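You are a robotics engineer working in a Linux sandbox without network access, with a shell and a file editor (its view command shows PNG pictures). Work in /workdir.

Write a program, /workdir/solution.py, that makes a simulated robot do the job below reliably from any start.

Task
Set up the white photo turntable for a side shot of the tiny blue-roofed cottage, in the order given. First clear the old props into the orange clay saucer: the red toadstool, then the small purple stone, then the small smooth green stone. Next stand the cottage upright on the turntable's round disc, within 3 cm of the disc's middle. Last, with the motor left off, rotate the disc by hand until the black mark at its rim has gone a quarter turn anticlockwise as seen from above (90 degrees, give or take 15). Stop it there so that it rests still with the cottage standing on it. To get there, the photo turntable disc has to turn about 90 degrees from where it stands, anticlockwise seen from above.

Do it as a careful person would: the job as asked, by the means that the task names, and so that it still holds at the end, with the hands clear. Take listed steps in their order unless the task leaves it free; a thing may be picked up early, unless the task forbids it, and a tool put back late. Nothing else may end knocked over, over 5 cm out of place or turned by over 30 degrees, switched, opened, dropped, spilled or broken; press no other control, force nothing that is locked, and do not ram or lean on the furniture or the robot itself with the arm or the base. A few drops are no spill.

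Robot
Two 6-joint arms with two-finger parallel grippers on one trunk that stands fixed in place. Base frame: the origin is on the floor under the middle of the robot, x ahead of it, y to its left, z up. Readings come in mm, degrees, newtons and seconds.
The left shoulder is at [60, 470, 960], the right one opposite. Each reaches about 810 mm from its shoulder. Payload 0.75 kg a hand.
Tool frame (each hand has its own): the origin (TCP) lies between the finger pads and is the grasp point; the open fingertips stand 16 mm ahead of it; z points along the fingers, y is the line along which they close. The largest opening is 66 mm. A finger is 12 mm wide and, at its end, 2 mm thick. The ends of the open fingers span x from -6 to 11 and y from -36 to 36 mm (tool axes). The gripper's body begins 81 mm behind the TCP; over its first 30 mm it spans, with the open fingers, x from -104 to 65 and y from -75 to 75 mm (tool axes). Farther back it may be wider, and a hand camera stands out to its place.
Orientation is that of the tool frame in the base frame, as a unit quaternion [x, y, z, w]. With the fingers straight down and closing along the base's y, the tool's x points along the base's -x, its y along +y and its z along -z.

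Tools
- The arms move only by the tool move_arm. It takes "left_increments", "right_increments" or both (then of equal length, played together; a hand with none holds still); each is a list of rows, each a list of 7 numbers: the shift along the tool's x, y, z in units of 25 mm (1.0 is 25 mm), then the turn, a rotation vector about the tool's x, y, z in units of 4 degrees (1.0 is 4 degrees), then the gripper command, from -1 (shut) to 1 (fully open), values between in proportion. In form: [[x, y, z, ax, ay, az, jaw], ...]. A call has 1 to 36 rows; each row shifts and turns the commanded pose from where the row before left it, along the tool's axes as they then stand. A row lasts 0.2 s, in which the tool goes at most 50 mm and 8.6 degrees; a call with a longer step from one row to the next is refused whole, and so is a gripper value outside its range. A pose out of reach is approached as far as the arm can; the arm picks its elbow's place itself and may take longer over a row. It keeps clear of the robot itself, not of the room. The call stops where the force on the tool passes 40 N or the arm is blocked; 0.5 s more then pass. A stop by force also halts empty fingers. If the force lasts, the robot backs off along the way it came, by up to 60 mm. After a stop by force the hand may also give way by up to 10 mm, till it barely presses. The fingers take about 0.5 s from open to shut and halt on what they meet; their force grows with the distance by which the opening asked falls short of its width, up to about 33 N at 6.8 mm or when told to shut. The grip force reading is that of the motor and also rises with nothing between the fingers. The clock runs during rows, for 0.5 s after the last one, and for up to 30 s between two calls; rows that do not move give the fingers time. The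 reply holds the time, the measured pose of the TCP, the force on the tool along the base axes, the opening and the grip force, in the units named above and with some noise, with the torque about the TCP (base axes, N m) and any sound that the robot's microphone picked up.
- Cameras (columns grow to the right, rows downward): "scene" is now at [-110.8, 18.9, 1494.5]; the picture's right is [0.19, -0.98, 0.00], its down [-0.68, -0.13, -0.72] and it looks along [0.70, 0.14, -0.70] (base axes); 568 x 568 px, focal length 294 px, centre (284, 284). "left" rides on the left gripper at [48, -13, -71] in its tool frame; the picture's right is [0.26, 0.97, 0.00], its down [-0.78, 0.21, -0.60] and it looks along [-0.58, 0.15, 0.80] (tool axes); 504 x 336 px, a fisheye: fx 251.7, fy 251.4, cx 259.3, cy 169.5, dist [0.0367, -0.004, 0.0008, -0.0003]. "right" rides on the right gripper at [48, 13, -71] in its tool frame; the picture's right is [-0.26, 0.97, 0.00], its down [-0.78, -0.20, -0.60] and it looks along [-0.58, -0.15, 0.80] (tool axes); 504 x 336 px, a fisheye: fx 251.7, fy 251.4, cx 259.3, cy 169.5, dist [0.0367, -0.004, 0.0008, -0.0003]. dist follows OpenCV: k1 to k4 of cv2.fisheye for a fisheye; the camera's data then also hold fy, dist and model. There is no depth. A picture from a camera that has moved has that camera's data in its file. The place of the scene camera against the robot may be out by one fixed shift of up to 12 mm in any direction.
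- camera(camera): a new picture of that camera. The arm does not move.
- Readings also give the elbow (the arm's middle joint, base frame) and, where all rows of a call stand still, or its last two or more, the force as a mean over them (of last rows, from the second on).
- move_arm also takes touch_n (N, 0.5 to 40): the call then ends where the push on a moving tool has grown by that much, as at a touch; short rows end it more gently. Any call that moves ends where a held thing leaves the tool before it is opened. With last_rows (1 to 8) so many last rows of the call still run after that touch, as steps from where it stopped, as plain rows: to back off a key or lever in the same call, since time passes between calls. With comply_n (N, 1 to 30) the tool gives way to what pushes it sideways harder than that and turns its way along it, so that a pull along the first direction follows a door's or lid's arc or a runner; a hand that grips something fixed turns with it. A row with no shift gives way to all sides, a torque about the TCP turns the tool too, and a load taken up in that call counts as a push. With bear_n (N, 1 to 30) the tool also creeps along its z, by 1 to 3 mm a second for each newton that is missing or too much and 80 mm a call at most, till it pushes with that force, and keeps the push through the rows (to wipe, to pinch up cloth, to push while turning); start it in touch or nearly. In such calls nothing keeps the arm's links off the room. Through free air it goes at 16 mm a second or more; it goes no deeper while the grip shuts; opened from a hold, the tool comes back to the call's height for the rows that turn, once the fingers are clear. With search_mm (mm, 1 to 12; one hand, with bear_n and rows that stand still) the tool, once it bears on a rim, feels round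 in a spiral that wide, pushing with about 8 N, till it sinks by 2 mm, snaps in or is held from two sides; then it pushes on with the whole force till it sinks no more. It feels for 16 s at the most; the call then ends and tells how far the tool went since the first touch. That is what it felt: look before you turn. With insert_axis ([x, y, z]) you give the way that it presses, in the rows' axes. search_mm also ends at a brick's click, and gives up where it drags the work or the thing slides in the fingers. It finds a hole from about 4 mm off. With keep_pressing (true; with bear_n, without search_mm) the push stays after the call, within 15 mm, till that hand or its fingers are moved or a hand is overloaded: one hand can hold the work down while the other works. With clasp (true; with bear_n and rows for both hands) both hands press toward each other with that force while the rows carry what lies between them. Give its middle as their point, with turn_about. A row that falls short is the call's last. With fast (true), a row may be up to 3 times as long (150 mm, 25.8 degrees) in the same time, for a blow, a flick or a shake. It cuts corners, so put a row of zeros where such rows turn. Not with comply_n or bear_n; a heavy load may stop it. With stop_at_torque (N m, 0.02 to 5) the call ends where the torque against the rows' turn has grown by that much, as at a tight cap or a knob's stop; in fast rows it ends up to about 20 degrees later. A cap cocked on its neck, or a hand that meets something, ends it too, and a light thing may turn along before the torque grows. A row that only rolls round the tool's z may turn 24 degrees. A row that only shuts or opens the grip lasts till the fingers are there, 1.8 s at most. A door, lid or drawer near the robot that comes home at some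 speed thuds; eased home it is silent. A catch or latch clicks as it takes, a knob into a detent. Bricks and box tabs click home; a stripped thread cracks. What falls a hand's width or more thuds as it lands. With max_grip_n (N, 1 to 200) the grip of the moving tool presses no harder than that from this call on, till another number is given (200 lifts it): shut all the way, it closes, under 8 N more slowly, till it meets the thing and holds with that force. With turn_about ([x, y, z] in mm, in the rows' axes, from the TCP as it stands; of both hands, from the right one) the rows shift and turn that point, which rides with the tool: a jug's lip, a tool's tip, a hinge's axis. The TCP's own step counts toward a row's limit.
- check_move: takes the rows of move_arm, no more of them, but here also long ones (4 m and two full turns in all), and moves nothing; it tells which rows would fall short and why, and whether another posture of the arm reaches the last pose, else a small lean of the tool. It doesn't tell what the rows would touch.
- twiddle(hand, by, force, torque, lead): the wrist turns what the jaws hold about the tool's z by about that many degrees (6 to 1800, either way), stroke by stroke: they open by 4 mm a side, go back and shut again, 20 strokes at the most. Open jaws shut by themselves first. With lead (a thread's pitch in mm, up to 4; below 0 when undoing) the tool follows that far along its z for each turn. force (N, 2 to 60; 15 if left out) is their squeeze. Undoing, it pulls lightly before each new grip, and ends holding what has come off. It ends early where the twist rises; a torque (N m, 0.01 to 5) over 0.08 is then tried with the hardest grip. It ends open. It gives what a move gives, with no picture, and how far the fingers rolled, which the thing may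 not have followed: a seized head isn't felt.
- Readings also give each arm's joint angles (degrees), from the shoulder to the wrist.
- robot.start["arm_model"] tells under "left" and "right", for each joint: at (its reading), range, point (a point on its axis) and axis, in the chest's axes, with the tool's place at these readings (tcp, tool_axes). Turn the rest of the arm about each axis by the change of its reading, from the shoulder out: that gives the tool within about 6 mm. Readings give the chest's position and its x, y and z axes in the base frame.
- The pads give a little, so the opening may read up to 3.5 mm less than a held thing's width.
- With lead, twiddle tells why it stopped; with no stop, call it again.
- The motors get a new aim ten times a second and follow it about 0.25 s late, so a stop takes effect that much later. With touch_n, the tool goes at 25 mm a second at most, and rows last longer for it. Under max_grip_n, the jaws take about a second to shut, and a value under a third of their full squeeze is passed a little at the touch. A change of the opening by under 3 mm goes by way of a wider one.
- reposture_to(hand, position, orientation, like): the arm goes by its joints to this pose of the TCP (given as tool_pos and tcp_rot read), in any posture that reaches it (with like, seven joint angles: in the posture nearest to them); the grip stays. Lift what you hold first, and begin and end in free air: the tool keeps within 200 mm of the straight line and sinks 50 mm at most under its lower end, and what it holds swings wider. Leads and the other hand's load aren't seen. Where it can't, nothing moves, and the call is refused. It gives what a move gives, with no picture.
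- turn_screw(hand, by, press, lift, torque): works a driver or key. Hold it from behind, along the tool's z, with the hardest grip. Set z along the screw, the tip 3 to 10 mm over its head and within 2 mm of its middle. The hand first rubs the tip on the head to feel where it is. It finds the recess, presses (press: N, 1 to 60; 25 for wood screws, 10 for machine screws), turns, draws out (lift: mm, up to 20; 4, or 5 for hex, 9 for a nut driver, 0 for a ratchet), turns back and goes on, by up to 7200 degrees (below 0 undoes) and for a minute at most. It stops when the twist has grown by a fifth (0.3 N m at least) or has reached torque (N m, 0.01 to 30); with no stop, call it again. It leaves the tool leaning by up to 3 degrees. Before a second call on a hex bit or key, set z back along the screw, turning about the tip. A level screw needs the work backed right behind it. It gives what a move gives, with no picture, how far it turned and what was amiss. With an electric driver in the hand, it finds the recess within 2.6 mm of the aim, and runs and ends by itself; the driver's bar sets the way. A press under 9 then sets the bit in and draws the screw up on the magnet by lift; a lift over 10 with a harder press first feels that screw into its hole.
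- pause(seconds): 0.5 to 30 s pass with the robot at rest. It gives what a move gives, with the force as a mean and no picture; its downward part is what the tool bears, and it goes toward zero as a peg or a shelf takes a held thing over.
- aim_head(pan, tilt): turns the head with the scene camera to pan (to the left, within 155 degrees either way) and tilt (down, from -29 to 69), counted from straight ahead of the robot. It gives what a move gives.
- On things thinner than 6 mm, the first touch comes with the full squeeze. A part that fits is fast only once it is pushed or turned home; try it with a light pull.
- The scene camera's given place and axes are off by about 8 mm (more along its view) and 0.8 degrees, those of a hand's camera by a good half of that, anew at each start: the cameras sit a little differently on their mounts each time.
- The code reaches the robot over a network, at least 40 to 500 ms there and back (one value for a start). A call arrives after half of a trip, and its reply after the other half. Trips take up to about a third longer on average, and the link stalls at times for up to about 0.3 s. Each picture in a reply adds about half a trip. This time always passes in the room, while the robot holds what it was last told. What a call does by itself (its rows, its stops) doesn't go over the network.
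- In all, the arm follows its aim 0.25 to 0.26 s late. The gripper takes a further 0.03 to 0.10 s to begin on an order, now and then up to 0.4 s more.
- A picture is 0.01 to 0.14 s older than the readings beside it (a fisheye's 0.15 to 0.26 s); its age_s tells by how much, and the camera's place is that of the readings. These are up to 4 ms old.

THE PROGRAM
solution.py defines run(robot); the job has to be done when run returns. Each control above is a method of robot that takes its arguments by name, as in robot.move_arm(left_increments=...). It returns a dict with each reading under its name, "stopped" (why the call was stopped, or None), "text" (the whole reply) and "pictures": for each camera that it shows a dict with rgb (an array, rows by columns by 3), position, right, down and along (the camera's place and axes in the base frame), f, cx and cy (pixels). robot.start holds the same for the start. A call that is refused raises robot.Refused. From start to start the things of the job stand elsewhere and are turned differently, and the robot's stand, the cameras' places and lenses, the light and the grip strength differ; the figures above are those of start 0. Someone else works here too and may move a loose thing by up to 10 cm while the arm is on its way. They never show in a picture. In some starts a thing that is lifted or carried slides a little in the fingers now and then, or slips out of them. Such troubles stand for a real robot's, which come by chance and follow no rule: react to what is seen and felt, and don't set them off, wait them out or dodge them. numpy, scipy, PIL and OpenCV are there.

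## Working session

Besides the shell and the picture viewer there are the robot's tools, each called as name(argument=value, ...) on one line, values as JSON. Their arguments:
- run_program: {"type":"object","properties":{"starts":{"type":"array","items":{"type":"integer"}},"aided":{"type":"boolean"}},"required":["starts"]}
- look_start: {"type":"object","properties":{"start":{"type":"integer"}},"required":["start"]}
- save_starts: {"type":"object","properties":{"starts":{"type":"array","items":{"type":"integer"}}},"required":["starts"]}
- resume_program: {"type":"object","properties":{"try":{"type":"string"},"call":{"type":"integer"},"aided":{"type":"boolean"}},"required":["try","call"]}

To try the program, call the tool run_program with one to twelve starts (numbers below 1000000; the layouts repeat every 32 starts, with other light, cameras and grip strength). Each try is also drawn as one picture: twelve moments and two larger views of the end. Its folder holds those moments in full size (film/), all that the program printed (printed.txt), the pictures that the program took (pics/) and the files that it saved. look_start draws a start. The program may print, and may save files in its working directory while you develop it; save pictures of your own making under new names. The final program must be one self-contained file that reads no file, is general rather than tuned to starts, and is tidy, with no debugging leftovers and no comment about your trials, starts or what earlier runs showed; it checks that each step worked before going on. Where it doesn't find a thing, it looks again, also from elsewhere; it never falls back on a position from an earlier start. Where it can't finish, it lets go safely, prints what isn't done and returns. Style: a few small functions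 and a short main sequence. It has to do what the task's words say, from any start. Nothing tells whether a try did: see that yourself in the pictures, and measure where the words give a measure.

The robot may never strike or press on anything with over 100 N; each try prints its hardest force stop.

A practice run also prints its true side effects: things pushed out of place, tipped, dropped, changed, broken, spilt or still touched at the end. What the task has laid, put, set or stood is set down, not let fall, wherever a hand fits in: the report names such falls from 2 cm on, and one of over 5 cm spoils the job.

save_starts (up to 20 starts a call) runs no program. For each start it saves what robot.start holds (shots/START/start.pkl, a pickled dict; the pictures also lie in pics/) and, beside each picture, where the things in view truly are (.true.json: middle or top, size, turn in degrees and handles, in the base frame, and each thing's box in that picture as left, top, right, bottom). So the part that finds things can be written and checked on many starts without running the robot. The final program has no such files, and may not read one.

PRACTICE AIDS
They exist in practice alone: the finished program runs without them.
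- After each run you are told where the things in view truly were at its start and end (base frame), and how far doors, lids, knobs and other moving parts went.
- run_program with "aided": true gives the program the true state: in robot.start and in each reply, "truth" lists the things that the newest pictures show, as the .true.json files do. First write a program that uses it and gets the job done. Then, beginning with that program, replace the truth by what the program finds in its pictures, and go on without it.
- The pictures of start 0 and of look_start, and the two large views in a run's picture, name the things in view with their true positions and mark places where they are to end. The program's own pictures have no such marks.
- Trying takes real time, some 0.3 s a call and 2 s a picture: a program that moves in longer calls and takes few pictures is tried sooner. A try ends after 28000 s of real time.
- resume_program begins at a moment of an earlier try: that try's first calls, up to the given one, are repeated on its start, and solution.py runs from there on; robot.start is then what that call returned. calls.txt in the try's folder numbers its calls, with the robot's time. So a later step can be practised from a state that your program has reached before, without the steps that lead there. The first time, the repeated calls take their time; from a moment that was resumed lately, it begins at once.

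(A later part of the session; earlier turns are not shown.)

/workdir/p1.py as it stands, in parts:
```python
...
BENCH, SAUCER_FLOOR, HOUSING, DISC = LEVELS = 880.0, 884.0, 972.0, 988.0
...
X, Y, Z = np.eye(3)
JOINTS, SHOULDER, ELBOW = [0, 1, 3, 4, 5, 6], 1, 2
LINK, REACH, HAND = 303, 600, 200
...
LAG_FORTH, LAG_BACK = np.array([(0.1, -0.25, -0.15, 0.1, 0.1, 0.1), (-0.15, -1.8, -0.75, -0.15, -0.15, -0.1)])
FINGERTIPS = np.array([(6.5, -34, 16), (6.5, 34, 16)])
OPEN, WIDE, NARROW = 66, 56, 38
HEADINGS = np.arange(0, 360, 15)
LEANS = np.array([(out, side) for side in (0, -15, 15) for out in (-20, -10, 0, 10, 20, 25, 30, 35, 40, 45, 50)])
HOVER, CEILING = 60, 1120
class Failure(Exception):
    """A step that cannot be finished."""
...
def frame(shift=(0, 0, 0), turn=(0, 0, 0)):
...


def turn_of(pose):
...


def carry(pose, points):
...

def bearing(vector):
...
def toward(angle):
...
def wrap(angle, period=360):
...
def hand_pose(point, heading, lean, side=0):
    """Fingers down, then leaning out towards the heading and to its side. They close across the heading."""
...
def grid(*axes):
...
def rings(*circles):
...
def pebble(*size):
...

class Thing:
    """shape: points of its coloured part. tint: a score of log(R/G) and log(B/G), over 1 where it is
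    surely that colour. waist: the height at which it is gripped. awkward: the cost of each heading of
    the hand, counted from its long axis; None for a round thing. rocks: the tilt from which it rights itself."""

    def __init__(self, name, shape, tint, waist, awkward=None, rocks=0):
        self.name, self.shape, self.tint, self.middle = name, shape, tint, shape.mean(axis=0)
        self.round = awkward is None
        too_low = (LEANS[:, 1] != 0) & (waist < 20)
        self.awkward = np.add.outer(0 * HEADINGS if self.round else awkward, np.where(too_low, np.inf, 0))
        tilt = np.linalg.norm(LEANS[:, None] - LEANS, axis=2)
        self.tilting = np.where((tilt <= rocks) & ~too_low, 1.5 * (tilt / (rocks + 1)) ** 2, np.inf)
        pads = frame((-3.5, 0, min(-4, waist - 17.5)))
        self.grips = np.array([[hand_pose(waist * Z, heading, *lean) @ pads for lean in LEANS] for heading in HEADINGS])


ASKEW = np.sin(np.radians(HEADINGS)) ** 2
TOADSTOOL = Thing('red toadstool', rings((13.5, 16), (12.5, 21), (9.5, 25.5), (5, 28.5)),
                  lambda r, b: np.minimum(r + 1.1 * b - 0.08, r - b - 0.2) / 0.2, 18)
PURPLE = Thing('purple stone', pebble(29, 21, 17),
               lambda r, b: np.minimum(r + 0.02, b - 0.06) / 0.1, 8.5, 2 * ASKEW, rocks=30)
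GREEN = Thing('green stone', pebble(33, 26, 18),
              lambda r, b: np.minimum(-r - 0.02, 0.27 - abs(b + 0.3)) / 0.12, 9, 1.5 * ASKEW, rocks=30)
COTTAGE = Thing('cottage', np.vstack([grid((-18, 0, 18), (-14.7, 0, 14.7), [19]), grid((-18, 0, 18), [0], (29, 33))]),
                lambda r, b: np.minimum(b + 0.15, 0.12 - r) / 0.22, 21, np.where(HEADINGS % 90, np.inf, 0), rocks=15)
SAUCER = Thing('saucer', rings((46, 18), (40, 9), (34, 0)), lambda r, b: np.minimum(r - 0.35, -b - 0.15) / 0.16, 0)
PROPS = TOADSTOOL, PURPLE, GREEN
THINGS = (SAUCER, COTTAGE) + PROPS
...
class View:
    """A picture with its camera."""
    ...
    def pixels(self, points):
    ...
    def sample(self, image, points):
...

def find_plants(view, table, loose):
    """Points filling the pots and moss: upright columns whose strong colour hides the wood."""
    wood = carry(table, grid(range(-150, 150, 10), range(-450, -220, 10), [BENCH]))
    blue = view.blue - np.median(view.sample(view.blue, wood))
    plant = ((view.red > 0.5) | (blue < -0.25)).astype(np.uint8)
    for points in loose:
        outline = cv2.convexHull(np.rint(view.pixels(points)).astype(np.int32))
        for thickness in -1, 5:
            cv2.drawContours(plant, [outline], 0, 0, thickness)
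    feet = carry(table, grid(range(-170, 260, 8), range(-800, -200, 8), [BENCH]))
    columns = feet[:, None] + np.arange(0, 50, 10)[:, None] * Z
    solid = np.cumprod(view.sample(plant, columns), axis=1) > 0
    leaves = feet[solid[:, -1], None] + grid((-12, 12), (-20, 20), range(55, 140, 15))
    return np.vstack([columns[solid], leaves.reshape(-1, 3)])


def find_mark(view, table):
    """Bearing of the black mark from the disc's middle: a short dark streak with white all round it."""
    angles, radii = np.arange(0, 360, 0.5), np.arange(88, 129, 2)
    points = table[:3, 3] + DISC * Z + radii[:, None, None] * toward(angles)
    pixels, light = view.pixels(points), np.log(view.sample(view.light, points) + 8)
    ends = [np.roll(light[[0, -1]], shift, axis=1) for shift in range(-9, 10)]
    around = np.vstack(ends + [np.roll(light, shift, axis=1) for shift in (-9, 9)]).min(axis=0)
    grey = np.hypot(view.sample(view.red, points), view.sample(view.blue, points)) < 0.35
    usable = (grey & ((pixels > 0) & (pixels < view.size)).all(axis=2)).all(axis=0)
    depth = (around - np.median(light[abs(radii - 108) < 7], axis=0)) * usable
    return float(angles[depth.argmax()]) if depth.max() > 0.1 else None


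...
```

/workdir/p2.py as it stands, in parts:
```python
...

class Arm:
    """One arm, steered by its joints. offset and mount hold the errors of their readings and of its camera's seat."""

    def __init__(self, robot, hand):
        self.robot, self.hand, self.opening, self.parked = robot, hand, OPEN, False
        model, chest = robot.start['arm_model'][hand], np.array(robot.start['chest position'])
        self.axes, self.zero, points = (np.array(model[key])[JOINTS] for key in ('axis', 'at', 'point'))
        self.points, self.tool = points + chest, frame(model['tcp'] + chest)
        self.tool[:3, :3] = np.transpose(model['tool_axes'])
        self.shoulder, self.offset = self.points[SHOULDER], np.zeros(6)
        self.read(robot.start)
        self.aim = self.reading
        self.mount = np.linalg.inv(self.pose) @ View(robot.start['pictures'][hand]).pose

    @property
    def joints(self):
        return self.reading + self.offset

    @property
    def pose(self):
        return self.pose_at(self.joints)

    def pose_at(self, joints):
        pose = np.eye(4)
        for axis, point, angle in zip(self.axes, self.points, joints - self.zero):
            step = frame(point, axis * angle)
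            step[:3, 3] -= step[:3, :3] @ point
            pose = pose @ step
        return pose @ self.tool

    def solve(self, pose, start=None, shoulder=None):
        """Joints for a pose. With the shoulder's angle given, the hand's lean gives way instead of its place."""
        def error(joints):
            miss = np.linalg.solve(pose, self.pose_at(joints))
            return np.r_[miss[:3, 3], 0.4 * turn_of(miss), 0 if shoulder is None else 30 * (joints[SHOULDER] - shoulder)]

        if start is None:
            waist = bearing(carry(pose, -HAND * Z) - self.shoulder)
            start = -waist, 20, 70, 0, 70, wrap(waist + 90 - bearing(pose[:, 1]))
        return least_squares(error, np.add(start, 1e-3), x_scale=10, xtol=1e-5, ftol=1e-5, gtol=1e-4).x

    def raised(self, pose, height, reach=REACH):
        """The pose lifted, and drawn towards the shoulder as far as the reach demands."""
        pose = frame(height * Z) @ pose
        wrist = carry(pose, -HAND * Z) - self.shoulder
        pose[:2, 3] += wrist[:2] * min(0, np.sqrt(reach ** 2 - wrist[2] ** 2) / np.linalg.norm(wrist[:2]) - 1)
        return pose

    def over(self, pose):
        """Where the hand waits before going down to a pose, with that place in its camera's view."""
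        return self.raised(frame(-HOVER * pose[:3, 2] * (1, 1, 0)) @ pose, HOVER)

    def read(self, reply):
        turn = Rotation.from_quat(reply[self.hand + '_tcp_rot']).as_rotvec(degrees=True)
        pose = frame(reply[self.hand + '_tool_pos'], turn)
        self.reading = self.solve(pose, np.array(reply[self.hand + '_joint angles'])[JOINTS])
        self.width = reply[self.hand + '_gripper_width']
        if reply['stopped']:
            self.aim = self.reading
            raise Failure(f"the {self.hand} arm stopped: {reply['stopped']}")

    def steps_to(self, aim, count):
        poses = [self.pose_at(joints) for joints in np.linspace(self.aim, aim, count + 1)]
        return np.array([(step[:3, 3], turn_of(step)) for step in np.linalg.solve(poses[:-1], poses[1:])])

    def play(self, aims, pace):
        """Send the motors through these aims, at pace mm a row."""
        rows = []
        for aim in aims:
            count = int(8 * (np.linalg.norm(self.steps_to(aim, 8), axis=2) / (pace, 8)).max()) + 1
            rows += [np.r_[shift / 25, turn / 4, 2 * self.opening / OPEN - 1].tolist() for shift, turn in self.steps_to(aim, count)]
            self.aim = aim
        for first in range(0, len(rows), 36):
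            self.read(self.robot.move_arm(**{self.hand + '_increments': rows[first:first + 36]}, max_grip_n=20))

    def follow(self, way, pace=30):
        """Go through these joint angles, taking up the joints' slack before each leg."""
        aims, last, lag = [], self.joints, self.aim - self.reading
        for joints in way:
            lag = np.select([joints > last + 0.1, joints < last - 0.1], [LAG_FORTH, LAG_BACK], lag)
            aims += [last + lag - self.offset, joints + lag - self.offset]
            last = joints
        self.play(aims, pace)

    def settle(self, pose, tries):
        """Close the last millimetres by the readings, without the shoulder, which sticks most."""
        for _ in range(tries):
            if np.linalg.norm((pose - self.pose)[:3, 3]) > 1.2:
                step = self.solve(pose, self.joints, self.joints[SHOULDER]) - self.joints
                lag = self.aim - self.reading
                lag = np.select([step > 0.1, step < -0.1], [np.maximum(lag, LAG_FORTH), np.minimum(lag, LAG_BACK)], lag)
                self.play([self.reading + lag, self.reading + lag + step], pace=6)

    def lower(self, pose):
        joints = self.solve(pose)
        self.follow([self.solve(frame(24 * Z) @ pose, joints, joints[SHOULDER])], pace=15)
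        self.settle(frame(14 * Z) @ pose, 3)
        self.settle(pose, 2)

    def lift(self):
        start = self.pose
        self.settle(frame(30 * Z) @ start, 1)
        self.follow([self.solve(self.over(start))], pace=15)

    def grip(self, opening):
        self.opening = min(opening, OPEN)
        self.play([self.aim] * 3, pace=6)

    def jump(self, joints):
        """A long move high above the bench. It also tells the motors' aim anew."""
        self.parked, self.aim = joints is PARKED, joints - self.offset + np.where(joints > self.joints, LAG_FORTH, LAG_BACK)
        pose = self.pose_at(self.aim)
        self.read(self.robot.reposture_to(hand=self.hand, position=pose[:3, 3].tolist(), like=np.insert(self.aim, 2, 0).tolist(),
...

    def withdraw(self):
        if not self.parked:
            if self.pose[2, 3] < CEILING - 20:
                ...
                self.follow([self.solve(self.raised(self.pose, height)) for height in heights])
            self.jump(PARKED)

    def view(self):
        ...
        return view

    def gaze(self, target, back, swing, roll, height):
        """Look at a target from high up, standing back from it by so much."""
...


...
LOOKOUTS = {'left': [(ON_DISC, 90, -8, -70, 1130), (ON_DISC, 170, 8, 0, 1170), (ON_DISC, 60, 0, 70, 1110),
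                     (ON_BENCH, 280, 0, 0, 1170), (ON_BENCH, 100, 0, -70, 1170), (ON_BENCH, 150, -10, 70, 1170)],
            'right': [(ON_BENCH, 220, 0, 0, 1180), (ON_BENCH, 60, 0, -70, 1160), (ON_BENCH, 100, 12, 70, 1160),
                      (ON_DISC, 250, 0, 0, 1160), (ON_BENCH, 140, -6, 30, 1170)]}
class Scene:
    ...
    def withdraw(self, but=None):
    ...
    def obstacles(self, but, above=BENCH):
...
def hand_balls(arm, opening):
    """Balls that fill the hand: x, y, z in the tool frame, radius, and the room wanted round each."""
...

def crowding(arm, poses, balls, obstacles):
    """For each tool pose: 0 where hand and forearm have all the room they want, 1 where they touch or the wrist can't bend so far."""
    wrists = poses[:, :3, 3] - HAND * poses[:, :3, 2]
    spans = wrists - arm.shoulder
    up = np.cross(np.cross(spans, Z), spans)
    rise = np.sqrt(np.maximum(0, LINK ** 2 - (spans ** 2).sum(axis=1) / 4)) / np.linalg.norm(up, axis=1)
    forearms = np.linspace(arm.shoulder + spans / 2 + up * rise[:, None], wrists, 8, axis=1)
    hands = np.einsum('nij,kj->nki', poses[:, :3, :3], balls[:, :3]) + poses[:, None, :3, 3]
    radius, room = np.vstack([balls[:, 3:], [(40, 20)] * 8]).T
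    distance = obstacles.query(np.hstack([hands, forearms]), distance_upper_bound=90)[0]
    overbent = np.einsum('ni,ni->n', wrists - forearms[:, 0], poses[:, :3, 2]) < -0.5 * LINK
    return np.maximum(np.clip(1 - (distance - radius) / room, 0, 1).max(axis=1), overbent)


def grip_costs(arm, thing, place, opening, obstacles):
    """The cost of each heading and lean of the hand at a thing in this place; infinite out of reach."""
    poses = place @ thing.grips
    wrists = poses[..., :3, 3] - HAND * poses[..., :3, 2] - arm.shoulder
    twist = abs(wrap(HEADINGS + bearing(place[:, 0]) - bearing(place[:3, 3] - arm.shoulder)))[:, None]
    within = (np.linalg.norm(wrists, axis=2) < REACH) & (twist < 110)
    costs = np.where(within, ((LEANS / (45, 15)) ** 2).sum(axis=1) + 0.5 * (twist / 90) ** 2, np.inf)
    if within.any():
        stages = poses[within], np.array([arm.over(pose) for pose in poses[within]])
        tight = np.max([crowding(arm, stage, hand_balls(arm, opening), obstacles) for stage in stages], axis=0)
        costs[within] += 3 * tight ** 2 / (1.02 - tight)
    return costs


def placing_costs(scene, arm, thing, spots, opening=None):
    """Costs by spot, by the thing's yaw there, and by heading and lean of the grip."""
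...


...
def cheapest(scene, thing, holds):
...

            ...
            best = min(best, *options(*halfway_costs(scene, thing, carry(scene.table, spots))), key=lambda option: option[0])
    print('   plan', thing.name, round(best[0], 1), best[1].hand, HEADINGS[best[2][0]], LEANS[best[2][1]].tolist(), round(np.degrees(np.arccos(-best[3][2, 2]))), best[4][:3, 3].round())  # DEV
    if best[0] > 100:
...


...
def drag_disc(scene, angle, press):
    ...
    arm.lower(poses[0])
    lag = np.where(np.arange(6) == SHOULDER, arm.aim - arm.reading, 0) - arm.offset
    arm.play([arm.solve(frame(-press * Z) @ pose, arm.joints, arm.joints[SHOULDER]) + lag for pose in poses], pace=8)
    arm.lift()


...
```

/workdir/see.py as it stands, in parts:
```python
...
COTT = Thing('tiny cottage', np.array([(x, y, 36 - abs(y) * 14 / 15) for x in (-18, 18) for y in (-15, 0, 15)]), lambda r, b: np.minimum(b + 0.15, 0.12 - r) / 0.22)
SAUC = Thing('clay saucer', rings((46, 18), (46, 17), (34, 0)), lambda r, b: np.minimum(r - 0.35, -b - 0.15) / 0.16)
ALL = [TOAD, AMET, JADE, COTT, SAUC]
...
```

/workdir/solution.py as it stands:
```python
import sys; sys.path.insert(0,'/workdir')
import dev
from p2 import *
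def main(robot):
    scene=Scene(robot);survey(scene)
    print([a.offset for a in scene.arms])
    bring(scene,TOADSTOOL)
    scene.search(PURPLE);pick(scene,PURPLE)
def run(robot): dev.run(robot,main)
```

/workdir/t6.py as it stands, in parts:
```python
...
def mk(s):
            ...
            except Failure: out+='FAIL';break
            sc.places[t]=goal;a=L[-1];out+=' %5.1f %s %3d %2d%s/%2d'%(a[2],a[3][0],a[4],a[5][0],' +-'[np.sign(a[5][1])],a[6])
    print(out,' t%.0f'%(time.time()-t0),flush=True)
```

View /workdir/runs/010_start68/film.png

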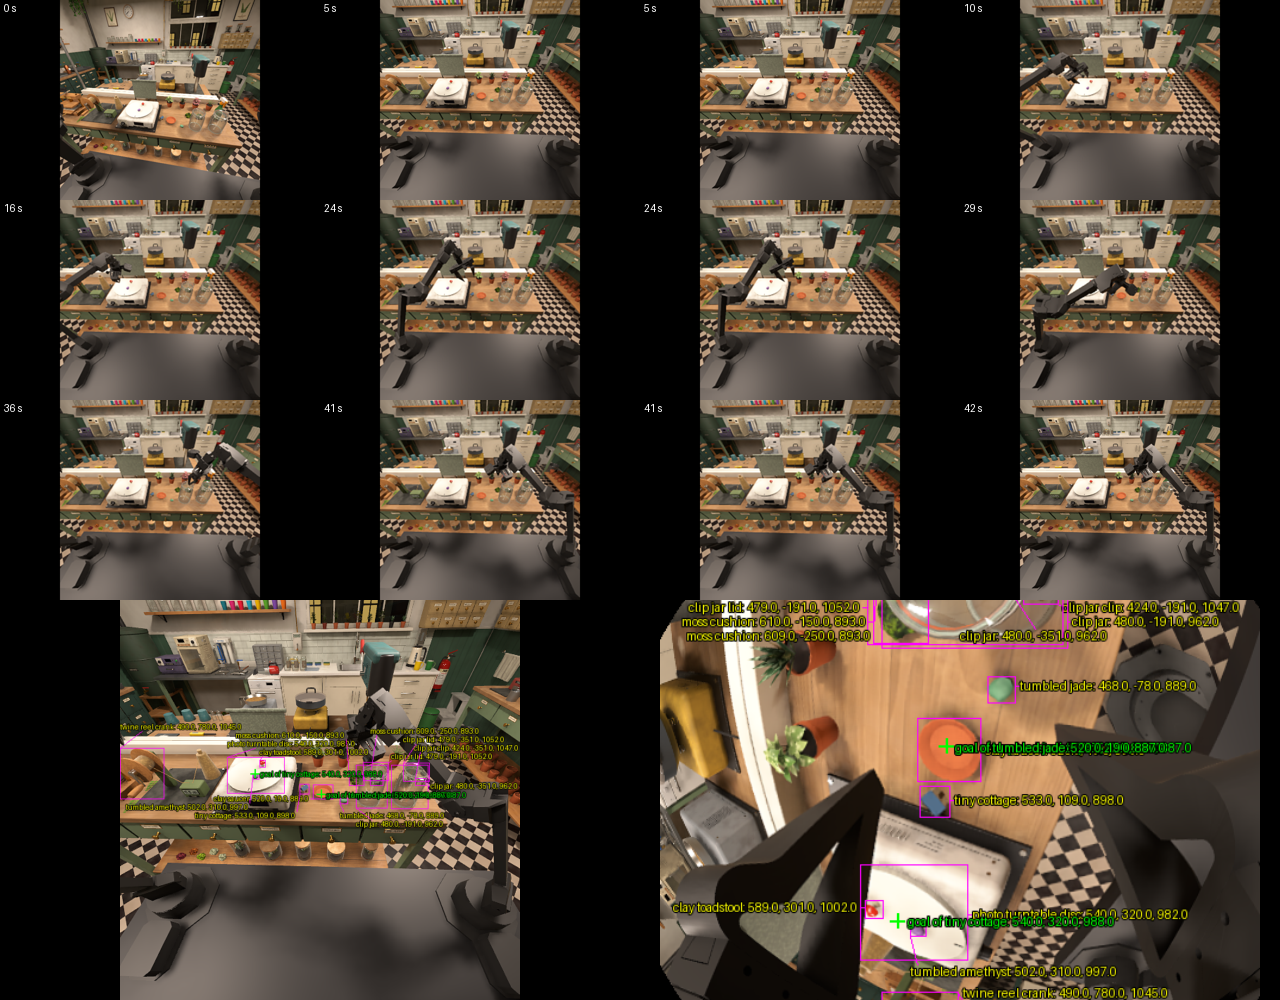

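```bash
cd /workdir && python - <<'E'
s=open('p1.py').read()
a=s.index("JOINTS, SHOULDER, ELBOW");b=s.index("FINGERTIPS =")
s=s[:a]+'''UPPER_ARM, FOREARM, HAND, REACH = 305.85, 300, 199.75, 580
WAIST, SHOULDER, ELBOW, TWIST, WRIST, ROLL = range(6)
PARKED = np.array([25.0, -11, 64, 0, 100, 0])
'''+s[b:]
s=s.replace("(-20, -10, 0, 10, 20, 25, 30, 35, 40, 45, 50)","(-20, -10, 0, 10, 20, 25, 30, 35, 40, 45, 50, 55)")
a=s.index("def find_plants");b=s.index("def find_mark")
s=s[:a]+'''def find_plants(view, table, loose):
    """Points filling the low moss and the potted plants: upright columns whose strong colour hides the wood."""
    wood = carry(table, grid(range(-150, 150, 10), range(-450, -220, 10), [BENCH]))
    clay, moss = view.red > 0.5, view.blue < np.median(view.sample(view.blue, wood)) - 0.25
    other = np.ones(clay.shape, np.uint8)
    for points in loose:
        outline = cv2.convexHull(np.rint(view.pixels(points)).astype(np.int32))
        for thickness in -1, 5:
            cv2.drawContours(other, [outline], 0, 0, thickness)
    feet = carry(table, grid(range(-170, 260, 8), range(-800, -200, 8), [BENCH]))
    columns = feet[:, None] + np.arange(4, 45, 10)[:, None] * Z
    pots = feet[view.sample(clay & other, columns).all(axis=1), None] + grid((-12, 12), (-20, 20), range(10, 140, 15))
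    cushions = columns[view.sample(moss & other, columns[:, :3]).all(axis=1), :3]
    return np.vstack([pots.reshape(-1, 3), cushions.reshape(-1, 3)])


'''+s[b:]
open('p1.py','w').write(s)

s=open('p2.py').read()
a=s.index("class Arm:");b=s.index("    def withdraw(self):")
s=s[:a]+'''class Arm:
    """One arm, steered by its joints. offset and mount hold the errors of their readings and of its camera's seat."""

    def __init__(self, robot, hand):
        self.robot, self.hand, self.opening, self.parked = robot, hand, OPEN, False
        self.shoulder = np.add(robot.start['arm_model'][hand]['point'][SHOULDER], robot.start['chest position'])
        self.read(robot.start)
        self.aim, self.offset = self.reading, np.zeros(6)
        self.mount = np.linalg.inv(self.pose) @ View(robot.start['pictures'][hand]).pose

    @property
    def joints(self):
        return self.reading + self.offset

    @property
    def pose(self):
        return self.pose_at(self.joints)

    def pose_at(self, joints):
        pose = frame(self.shoulder)
        for angle, axis, link in zip(joints, (Z, Y, Y, Z, Y, Z), (0, 0, UPPER_ARM, FOREARM, 0, HAND)):
            pose = pose @ frame(link * Z, angle * axis)
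        return pose

    def span(self, pose):
        """From the shoulder to the wrist."""
        return pose[..., :3, 3] - HAND * pose[..., :3, 2] - self.shoulder

    def solve(self, pose):
        """Joint angles for a tool pose, or for a row of them."""
        x, y, z = self.span(pose).T
        elbow = np.arccos(np.minimum(1, (x ** 2 + y ** 2 + z ** 2 - UPPER_ARM ** 2 - FOREARM ** 2) / (2 * UPPER_ARM * FOREARM)))
        shoulder = np.arctan2(np.hypot(x, y), z) - np.arctan2(FOREARM * np.sin(elbow), UPPER_ARM + FOREARM * np.cos(elbow))
        forearm = Rotation.from_euler('ZY', np.transpose([np.arctan2(y, x), shoulder + elbow]))
        wrist = (forearm.inv() * Rotation.from_matrix(pose[..., :3, :3])).as_euler('ZYZ')
        return np.degrees([np.arctan2(y, x), shoulder, elbow, *wrist.T]).T

    def solve_with(self, pose, shoulder):
        """Joint angles with the shoulder's given: the hand's lean gives way instead of its place."""
        def error(joints):
            miss = np.linalg.solve(pose, self.pose_at(joints))
            return np.r_[miss[:3, 3], 0.4 * turn_of(miss), 30 * (joints[SHOULDER] - shoulder)]

        return least_squares(error, self.solve(pose), xtol=1e-5, ftol=1e-5).x

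    def raised(self, pose, height, reach=REACH):
        """The pose lifted, and drawn towards the shoulder as far as the reach demands."""
        pose = frame(height * Z) @ pose
        span = self.span(pose)
        pose[:2, 3] += span[:2] * min(0, np.sqrt(reach ** 2 - span[2] ** 2) / np.linalg.norm(span[:2]) - 1)
        return pose

    def over(self, pose):
        """Where the hand waits before going down to a pose, with that place in its camera's view."""
        return self.raised(frame(-HOVER * pose[:3, 2] * (1, 1, 0)) @ pose, HOVER)

    def read(self, reply):
        """Take in the readings, and tell whether the call ran to its end."""
        turn = Rotation.from_quat(reply[self.hand + '_tcp_rot']).as_rotvec(degrees=True)
        self.reading = self.solve(frame(reply[self.hand + '_tool_pos'], turn))
        self.width = reply[self.hand + '_gripper_width']
        if reply['stopped']:
            self.aim = self.reading
            if 'left the tool' in reply['stopped']:
                raise Failure(f'something slipped out of the {self.hand} hand')
        return not reply['stopped']

    def steps_to(self, aim, count):
        poses = [self.pose_at(joints) for joints in np.linspace(self.aim, aim, count + 1)]
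        return np.array([(step[:3, 3], turn_of(step)) for step in np.linalg.solve(poses[:-1], poses[1:])])

    def play(self, aims, pace=6):
        """Send the motors through these aims, at pace mm a row. False if the arm was stopped."""
        rows = []
        for aim in aims:
            count = int(8 * (np.linalg.norm(self.steps_to(aim, 8), axis=2) / (pace, 8)).max()) + 1
            rows += [np.r_[shift / 25, turn / 4, 2 * self.opening / OPEN - 1].tolist() for shift, turn in self.steps_to(aim, count)]
            self.aim = aim
        return all(self.read(self.robot.move_arm(**{self.hand + '_increments': rows[first:first + 36]}, max_grip_n=20))
                   for first in range(0, len(rows), 36))

    def lag(self, joints):
        """How far the aim of each soft joint has to lie from these angles, by the way that it has to go."""
        load = np.linalg.norm((self.pose_at(joints)[:3, 3] - self.shoulder)[:2]) / 500
        sag, friction = np.array([(0, -1.3 * load, -0.5, 0, 0, 0), (0.12, 1.3 * load - 0.25, 0.3, 0.12, 0.12, 0.1)])
        return sag + friction * np.clip((joints - self.joints) / 0.15, -1, 1)

    def follow(self, way, pace=30):
        """Go through these joint angles. The joints' friction alone can set off a force stop, so a leg gets three tries."""
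        for joints in way:
            if not any(self.play([joints - self.offset + self.lag(joints)], pace / slower) for slower in (1, 2, 4)):
                raise Failure(f'the {self.hand} arm is held up')

    def settle(self, pose, tries):
        """Close the last millimetres by the readings, without the shoulder, which sticks most. A touch ends it."""
        bias = 0
        for _ in range(tries):
            joints = self.solve_with(pose, self.joints[SHOULDER])
            if np.linalg.norm((pose - self.pose)[:3, 3]) < 1.8 or not self.play([joints - self.offset + self.lag(joints) + bias]):
                return
            bias += (joints - self.joints) * (0.6, 0, 0.4, 0.6, 0.4, 0.6)

    def lower(self, pose):
        self.follow([self.solve_with(frame(24 * Z) @ pose, self.solve(pose)[SHOULDER])], pace=15)
        self.settle(frame(12 * Z) @ pose, 1)
        self.settle(pose, 3)

    def lift(self):
        start = self.pose
        self.settle(frame(28 * Z) @ start, 1)
        self.follow([self.solve(self.over(start))], pace=15)

    def grip(self, opening):
        self.opening = min(opening, OPEN)
        if not any(self.play([self.aim] * 3) for _ in range(3)):
            raise Failure(f'the {self.hand} fingers are held up')

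    def jump(self, joints):
        """A long move high above the bench."""
        aim = joints - self.offset + self.lag(joints)
        pose, like = self.pose_at(aim), np.insert(aim * (-1, 1, 1, -1, 1, -1), 2, 0)
        try:
            reply = self.robot.reposture_to(hand=self.hand, position=pose[:3, 3].tolist(), like=like.tolist(),
                                            orientation=Rotation.from_matrix(pose[:3, :3]).as_quat().tolist())
        except self.robot.Refused:
            self.follow([joints])
        else:
            self.aim = aim
            if not self.read(reply):
                self.follow([joints])
        self.parked = joints is PARKED

'''+s[b:]
a=s.index("def crowding");b=s.index("def placing_costs")
s=s[:a]+'''def crowding(arm, poses, balls, obstacles):
    """For each tool pose: 0 where hand and forearm have all the room they want, 1 where they touch or the wrist can't bend so."""
    joints = arm.solve(poses)
    slope = np.radians(joints[:, [SHOULDER]])
    elbows = UPPER_ARM * (np.sin(slope) * toward(joints[:, WAIST]) + np.cos(slope) * Z)
    forearms = arm.shoulder + np.linspace(elbows, arm.span(poses), 8, axis=1)
    hands = np.einsum('nij,kj->nki', poses[:, :3, :3], balls[:, :3]) + poses[:, None, :3, 3]
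    radius, room = np.vstack([balls[:, 3:], [(40, 20)] * 8]).T
    distance = obstacles.query(np.hstack([hands, forearms]), distance_upper_bound=90)[0]
    strained = (joints[:, WRIST] < 20) | (abs(joints[:, TWIST:]) > (100, 120, 160)).any(axis=1)
    return np.maximum(np.clip(1 - (distance - radius) / room, 0, 1).max(axis=1), strained)


def grip_costs(arm, thing, place, opening, obstacles):
    """The cost of each heading and lean of the hand at a thing in this place; infinite out of reach.
    A nearly straight elbow or wrist makes the hand unsteady."""
    poses = place @ thing.grips
    swivel = abs(wrap(HEADINGS + bearing(place[:, 0]) - bearing(place[:3, 3] - arm.shoulder)))[:, None]
    within = (np.linalg.norm(arm.span(poses), axis=2) < REACH + 20) & (swivel < 110)
    costs = np.where(within, ((LEANS / (45, 15)) ** 2).sum(axis=1) + 0.5 * (swivel / 90) ** 2, np.inf)
    if within.any():
        stages, joints = (poses[within], np.array([arm.over(pose) for pose in poses[within]])), arm.solve(poses[within])
        tight = np.max([crowding(arm, stage, hand_balls(arm, opening), obstacles) for stage in stages], axis=0)
        costs[within] += 3 * tight ** 2 / (1.02 - tight) + (36 / joints[:, ELBOW]) ** 3 + (28 / joints[:, WRIST]) ** 4
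    return costs


'''+s[b:]
s=s.replace('''    lag = np.where(np.arange(6) == SHOULDER, arm.aim - arm.reading, 0) - arm.offset
    arm.play([arm.solve(frame(-press * Z) @ pose, arm.joints, arm.joints[SHOULDER]) + lag for pose in poses], pace=8)''','''    lag = arm.lag(arm.joints) - arm.offset
    arm.play([arm.solve_with(frame(-press * Z) @ pose, arm.joints[SHOULDER]) + lag for pose in poses], pace=8)''')
open('p2.py','w').write(s)
E
cat > t11.py <<'E'
from t6 import *
np.set_printoptions(precision=1,suppress=True,linewidth=200)
sc=mk(0)
for a in sc.arms: print(a.reading,a.pose[:3,3],sc.robot.start[a.hand+'_joint angles'],sc.robot.start[a.hand+'_tool_pos'],a.pose_at(PARKED)[:3,3],a.mount[:3,3])
J={}
for s in range(32):
    sc=mk(s)
    for a in sc.arms:
        a.view=lambda:0
        for i,(t,*st) in enumerate(LOOKOUTS[a.hand]):
            a.jump=lambda j:J.setdefault((a.hand,i),[]).append(np.r_[j,100*crowding(a,a.pose_at(j)[None],hand_balls(a,66)+(0,0,0,0,30),sc.obstacles(None))])
            a.gaze(carry(sc.table,t),*st)
for k,v in J.items(): print(k,np.min(v,0),np.max(v,0))
E
python t11.py
```

```text
[-49.7  20.5  45.5  -0.  114.5 -49.7] [ 305.3  180.7 1168.9] [49.7, 9.3, 0.0, 56.6, 0.0, 114.6, 49.7] [305.3, 180.7, 1168.9] [ 306.4  584.9 1262.8] [ 47.1 -11.7 -70.9]
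[ -0.   -7.9  79.5  -0.1 108.9  -0.1] [ 300.8 -470.6 1157.9] [-0.1, -19.2, 0.0, 90.8, -0.1, 108.9, -0.2] [300.8, -470.6, 1157.9] [ 306.4 -355.1 1262.8] [ 47.5  13.3 -71.3]
('left', 0) [-57.4 -11.5  43.5   8.7  74.5 -74.5   0. ] [-31.5  30.4  91.9  17.3  84.1 -72.9   0. ]
('left', 1) [-23.5 -21.2  61.4 -25.2  81.5  11.8   0. ] [  4.1  13.3  92.3 -20.8  88.3  15.6   0. ]
('left', 2) [-49.3  -3.3  41.9  15.2  76.3  56.4   0. ] [-24.3  33.8  88.3  16.8  84.9  62.6   0. ]
('left', 3) [-64.1 -15.9  33.6  -0.   74.9  -0.    0. ] [-47.8  32.1  88.7   0.   84.    0.    0. ]
('left', 4) [-58.2  25.3  33.6 -18.3  69.1 -67.4   0. ] [-42.1  32.5  48.5 -14.8 103.3 -57.7   0. ]
('left', 5) [-87.9  17.9  33.6  35.3  78.3  51.    0. ] [-71.2  36.   57.   42.8  98.   63.1   0. ]
('right', 0) [ 28.9 -16.4  59.5  -0.   87.1  -0.    0. ] [54.3 10.2 84.6  0.  97.4  0.   0. ]
('right', 1) [ 36.3  10.   33.6 -14.7 102.1 -69.1   0. ] [ 59.7  31.2  62.2 -14.3 109.3 -64.6   0. ]
('right', 2) [ 43.7  -1.8  33.6 -12.5  94.7  69.4   0. ] [ 70.5  30.9  74.6  -4.1 104.7  70.9   0. ]
('right', 3) [50.4  2.1 55.8 -0.  43.7 -0.   0. ] [64.3 21.6 79.5  0.  61.1  0.   0. ]
('right', 4) [11.1 -8.  33.6 17.6 97.6 19.4  0. ] [ 39.4  30.5  79.5  21.2 105.   26.5   0. ]
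```

```bash
cd /workdir && python - <<'E'
s=open('p1.py').read()
s=s.replace("PARKED = np.array([25.0, -11, 64, 0, 100, 0])\n","")
open('p1.py','w').write(s)
s=open('p2.py').read()
s=s.replace("""        self.read(robot.start)
""","""        self.rest = np.array([25 * np.sign(self.shoulder[1]), -11, 64, 0, 100, 0])
        self.read(robot.start)
""")
s=s.replace("pose, like = self.pose_at(aim), np.insert(aim * (-1, 1, 1, -1, 1, -1), 2, 0)","pose = self.pose_at(aim)")
s=s.replace("like=like.tolist(),","like=[0, 0, 0, 70, 0, 90, 0],")
s=s.replace("joints is PARKED","joints is self.rest").replace("self.jump(PARKED)","self.jump(self.rest)")
s=s.replace("round(np.degrees(np.arccos(-best[3][2, 2]))), best[4][:3, 3].round())","round(np.degrees(np.arccos(-best[3][2, 2]))), best[4][:3, 3].round(), round(best[1].solve(scene.places[thing] @ thing.grips[best[2]])[ELBOW]), round(best[1].solve(best[3])[ELBOW]))")
open('p2.py','w').write(s)
s=open('p1.py').read()
a=s.index("class Thing:");b=s.index("SAUCER = Thing")
s=s[:a]+'''class Thing:
    """shape: points of its coloured part. tint: a score of log(R/G) and log(B/G), over 1 where it is
    surely that colour. waist: the height at which it is gripped. awkward: the cost of each heading (counted
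    from its long axis) and lean of the hand. rocks: the tilt from which it rights itself."""

    def __init__(self, name, shape, tint, waist=0, awkward=0, rocks=0):
        self.name, self.shape, self.tint, self.middle = name, shape, tint, shape.mean(axis=0)
        self.round = np.isscalar(awkward)
        too_low = (LEANS[:, 1] != 0) & (waist < 20)
        self.awkward = 0 * ASKEW + awkward + np.where(too_low, np.inf, 0)
        tilt = np.linalg.norm(LEANS[:, None] - LEANS, axis=2)
        self.tilting = np.where((tilt <= rocks) & ~too_low, 1.5 * (tilt / (rocks + 1)) ** 2, np.inf)
        pads = frame((-3.5, 0, min(-4, waist - 17.5)))
        self.grips = np.array([[hand_pose(waist * Z, heading, *lean) @ pads for lean in LEANS] for heading in HEADINGS])


ASKEW = np.sin(np.radians(HEADINGS[:, None])) ** 2
SQUARELY = (wrap(HEADINGS[:, None], 90) / 8) ** 2 + ASKEW * (1 + abs(LEANS[:, 1]))
TOADSTOOL = Thing('red toadstool', rings((13.5, 16), (12.5, 21), (9.5, 25.5), (5, 28.5)),
                  lambda r, b: np.minimum(r + 1.1 * b - 0.08, r - b - 0.2) / 0.2, 18, rocks=5)
PURPLE = Thing('purple stone', pebble(29, 21, 17),
               lambda r, b: np.minimum(r + 0.02, b - 0.06) / 0.1, 8.5, 2 * ASKEW, rocks=30)
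GREEN = Thing('green stone', pebble(33, 26, 18),
              lambda r, b: np.minimum(-r - 0.02, 0.27 - abs(b + 0.3)) / 0.12, 9, 1.5 * ASKEW, rocks=30)
COTTAGE = Thing('cottage', np.vstack([grid((-18, 0, 18), (-14.7, 0, 14.7), [19]), grid((-18, 0, 18), [0], (29, 33))]),
                lambda r, b: np.minimum(b + 0.15, 0.12 - r) / 0.22, 21, SQUARELY, rocks=15)
'''+s[b:]
s=s.replace("-b - 0.15) / 0.16, 0)","-b - 0.15) / 0.16)")
open('p1.py','w').write(s)
s=open('t6.py').read()
s=s.replace("' %5.1f %s %3d %2d%s/%2d'%(a[2],a[3][0],a[4],a[5][0],' +-'[np.sign(a[5][1])],a[6])","'%4.1f%s %3d %2d%s%2d e%2d/%2d '%(a[2],a[3][0],a[4]%180,a[5][0],'/+-'[np.sign(a[5][1])],a[6],a[8],a[9])").replace("' | '","'|'")
open('t6.py','w').write(s)
E
(python t6.py 0 > o0.txt 2>&1 &  python t6.py 1 > o1.txt 2>&1; wait); sort -n o0.txt o1.txt
```

```text
 0| 1.1l 135 20/20 e65/48 | 0.8l   0 10/10 e67/47 | 0.7r   0 10/10 e79/65 | 4.2l   0 40/35 e32/82   t3
 1| 0.6l 150 10/10 e59/57 | 1.0l 165  0/ 0 e64/54 | 2.6l 165 10/ 0 e34/41 | 3.2l  90 35/30 e41/85   t3
 2| 2.7l   0 35/35 e74/40 | 2.6l   0 30/30 e57/39 | 1.5r 165 25/20 e62/83 | 6.2r   0 10/10 e48/52  1.1l   0 20/20 e51/57   t11
 3| 3.6l 105 45/45 e74/39 | 3.5l   0 25/30 e87/28 | 0.7r   0 10/10 e110/96 | 5.6r  90 40/50 e60/35   t3
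 4| 2.1l 165 30/30 e66/37 | 1.3l   0 20/25 e80/45 | 4.2r 105 35/30 e59/43 | 3.5l   0 10+18 e34/61   t2
 5| 0.7l 135 10/10 e79/48 | 0.9l   0  0/ 0 e79/45 | 0.8r   0 -10/ 0 e71/60 | 5.6r   0  0/ 0 e64/82  1.1l   0 20/20 e44/82   t15
 6| 1.1l 165 20/20 e58/50 | 0.7l   0 10/10 e82/49 | 1.6r   0 20/25 e60/47 | 3.0l  90 35/30 e46/79   t2
 7| 0.5l 135 10/10 e68/77 | 0.4l   0  0/ 0 e80/76 | 1.7r 165 10/10 e46/44 | 1.9l   0 30/25 e41/97   t3
 8| 1.1l 165 20/20 e50/62 | 1.9l 150 25/20 e46/73 | 3.8r  30 40/25 e35/54 | 3.4l  90 35/30 e37/79   t2
 9| 1.2l 150 20/20 e55/50 | 1.3l  15 20/20 e55/63 | 0.9r 165 10/10 e96/71 | 4.3l  90 45/40 e37/86   t3
10| 2.5l 105 35/35 e97/40 | 2.2l   0 20/30 e94/43 | 0.4r   0  0/ 0 e62/97 | 1.1l   0 10/10 e49/72   t3
11| 1.0l 165 20/20 e64/51 | 1.2l 165 10/10 e47/50 | 1.5r  15 20/20 e53/54 | 4.5l   0 55/50 e37/94   t3
12| 1.5l 150 25/25 e87/42 | 1.2l   0 20/25 e88/49 | 2.1r  15 30/20 e38/76 |12.4l 105 25/25 e24/97   t18
13| 4.5r  60 55/55 e38/111 | 4.7r 135 45/20 e35/104 | 2.6r 165  0/ 0 e77/80 | 3.7r   0 45/50 e82/41   t3
14| 1.5l 150 25/25 e92/41 | 1.4l  15 20/20 e74/49 | 2.9r   0 45/25 e86/51 | 4.1l  90 25/25 e31/87   t2
15| 0.5l 165 10/10 e80/56 | 0.7l   0 10/10 e60/67 | 2.7l 165 30/20 e43/45 | 5.1l   0 45+42 e39/85   t3
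16| 3.5l 150 20/20 e61/26 | 5.2l 165 20/25 e68/31 | 1.5r   0 10/ 0 e62/46 | 7.5r   0 20/20 e51/95  2.4l   0 35/30 e38/74   t12
17| 0.5l 165 10/10 e76/60 | 0.6l   0  0/ 0 e78/59 | 3.1r  15 10/25 e51/37 | 4.4l  90 45/40 e35/102   t3
18| 1.8l 135 20/20 e76/37 | 2.7l   0 20/20 e74/34 | 9.8r 165 10/10 e84/20 | 5.7r   0 10/10 e44/64  0.5l   0 10/10 e67/72   t27
19| 1.7l 165 25/25 e44/52 | 1.1l   0 20/20 e66/60 | 3.7r  30 40/30 e58/42 | 6.2l   0 55/50 e26/71   t2
20| 2.7l 165 35/35 e74/39 | 2.2l   0 25/30 e80/43 | 2.9r 105 25/20 e47/61 | 9.5r   0 50/45 e38/63  1.4l   0 25/25 e55/55   t9
21| 3.0l   0 40/40 e93/41 | 3.7l   0 25/30 e79/29 | 0.3r   0  0/ 0 e102/77 | 3.9l   0 35/30 e28/90   t3
22| 1.5l 165 25/25 e93/42 | 1.5l   0 20/25 e87/44 | 2.5r 135 30/20 e68/93 | 4.1l  90 45/40 e41/96   t3
23| 1.8l   0 30/30 e84/44 | 2.6l 165 20/20 e51/42 | 1.9r  15 10/25 e56/44 |11.3r   0 50/40 e29/65  1.8l   0 30/30 e45/62   t8
24| 2.0l 150 30/30 e67/40 | 2.1l  15 20/20 e64/41 | 5.7r   0  0/10 e52/23 | 7.1l   0 50-47 e28/71   t2
25| 2.3l 150 30/30 e93/36 | 2.4l   0 25/30 e65/42 | 0.5r   0  0/ 0 e59/89 | 0.9l   0  0/ 0 e42/61   t3
26| 0.8l 135 20/20 e93/55 | 0.8l   0 10/10 e56/54 | 0.6r   0 10/10 e68/72 | 4.2l  90 35/30 e31/90   t4
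27| 4.9l  30 50/50 e77/35 | 6.2l   0 20/20 e52/54  1.0r   0 10/10 e51/58 | 4.8r  45 30/ 0 e37/45 | 1.7l   0 25/25 e40/70   t7
28| 1.7l 150 30/30 e47/64 | 1.2l 165 10/10 e47/57 | 2.4r 150 30/20 e38/58 | 3.9l  90 40/35 e37/78   t2
29| 3.2l   0 40/40 e91/35 | 3.0l   0 20/20 e81/36 | 1.9r   0 10/ 0 e42/46 | 7.9r   0 25/25 e48/98  2.4l   0 35/30 e37/74   t12
30| 2.8l   0 40/40 e99/44 | 3.6l   0 25/30 e83/29 | 0.6r   0 10/10 e60/105 | 3.2l  90 35/30 e40/90   t3
31| 4.6l 150 50/50 e39/41 |11.3l 150 35/30 e41/29 | 1.3r  15 10/10 e73/64 |13.2r   0 25/25 e43/75  7.4l   0 55/50 e26/63   t15
```

```bash
cd /workdir && cp dev.py solution.py && cat > sm.sh <<'E'
#!/bin/bash
# compact summary of dev logs
for r in "$@"; do echo "== $r"; grep -E "plan|lower|grip 0|STOP|TEXT|Trying|Not done|mark|Error|ways" $r/dev.txt | sed -E 's/  +/ /g; s/err (\[[^]]*\]).*F /\1 F/; s/\(the readings.*//; s/; the commanded.*//' | awk '{k=$2" "$3; if(!(k==p && $2=="plan" && $1==t)) print; p=k; t=$1}' | cut -c1-130; done
E
chmod +x sm.sh
```

```text
(no output)
```

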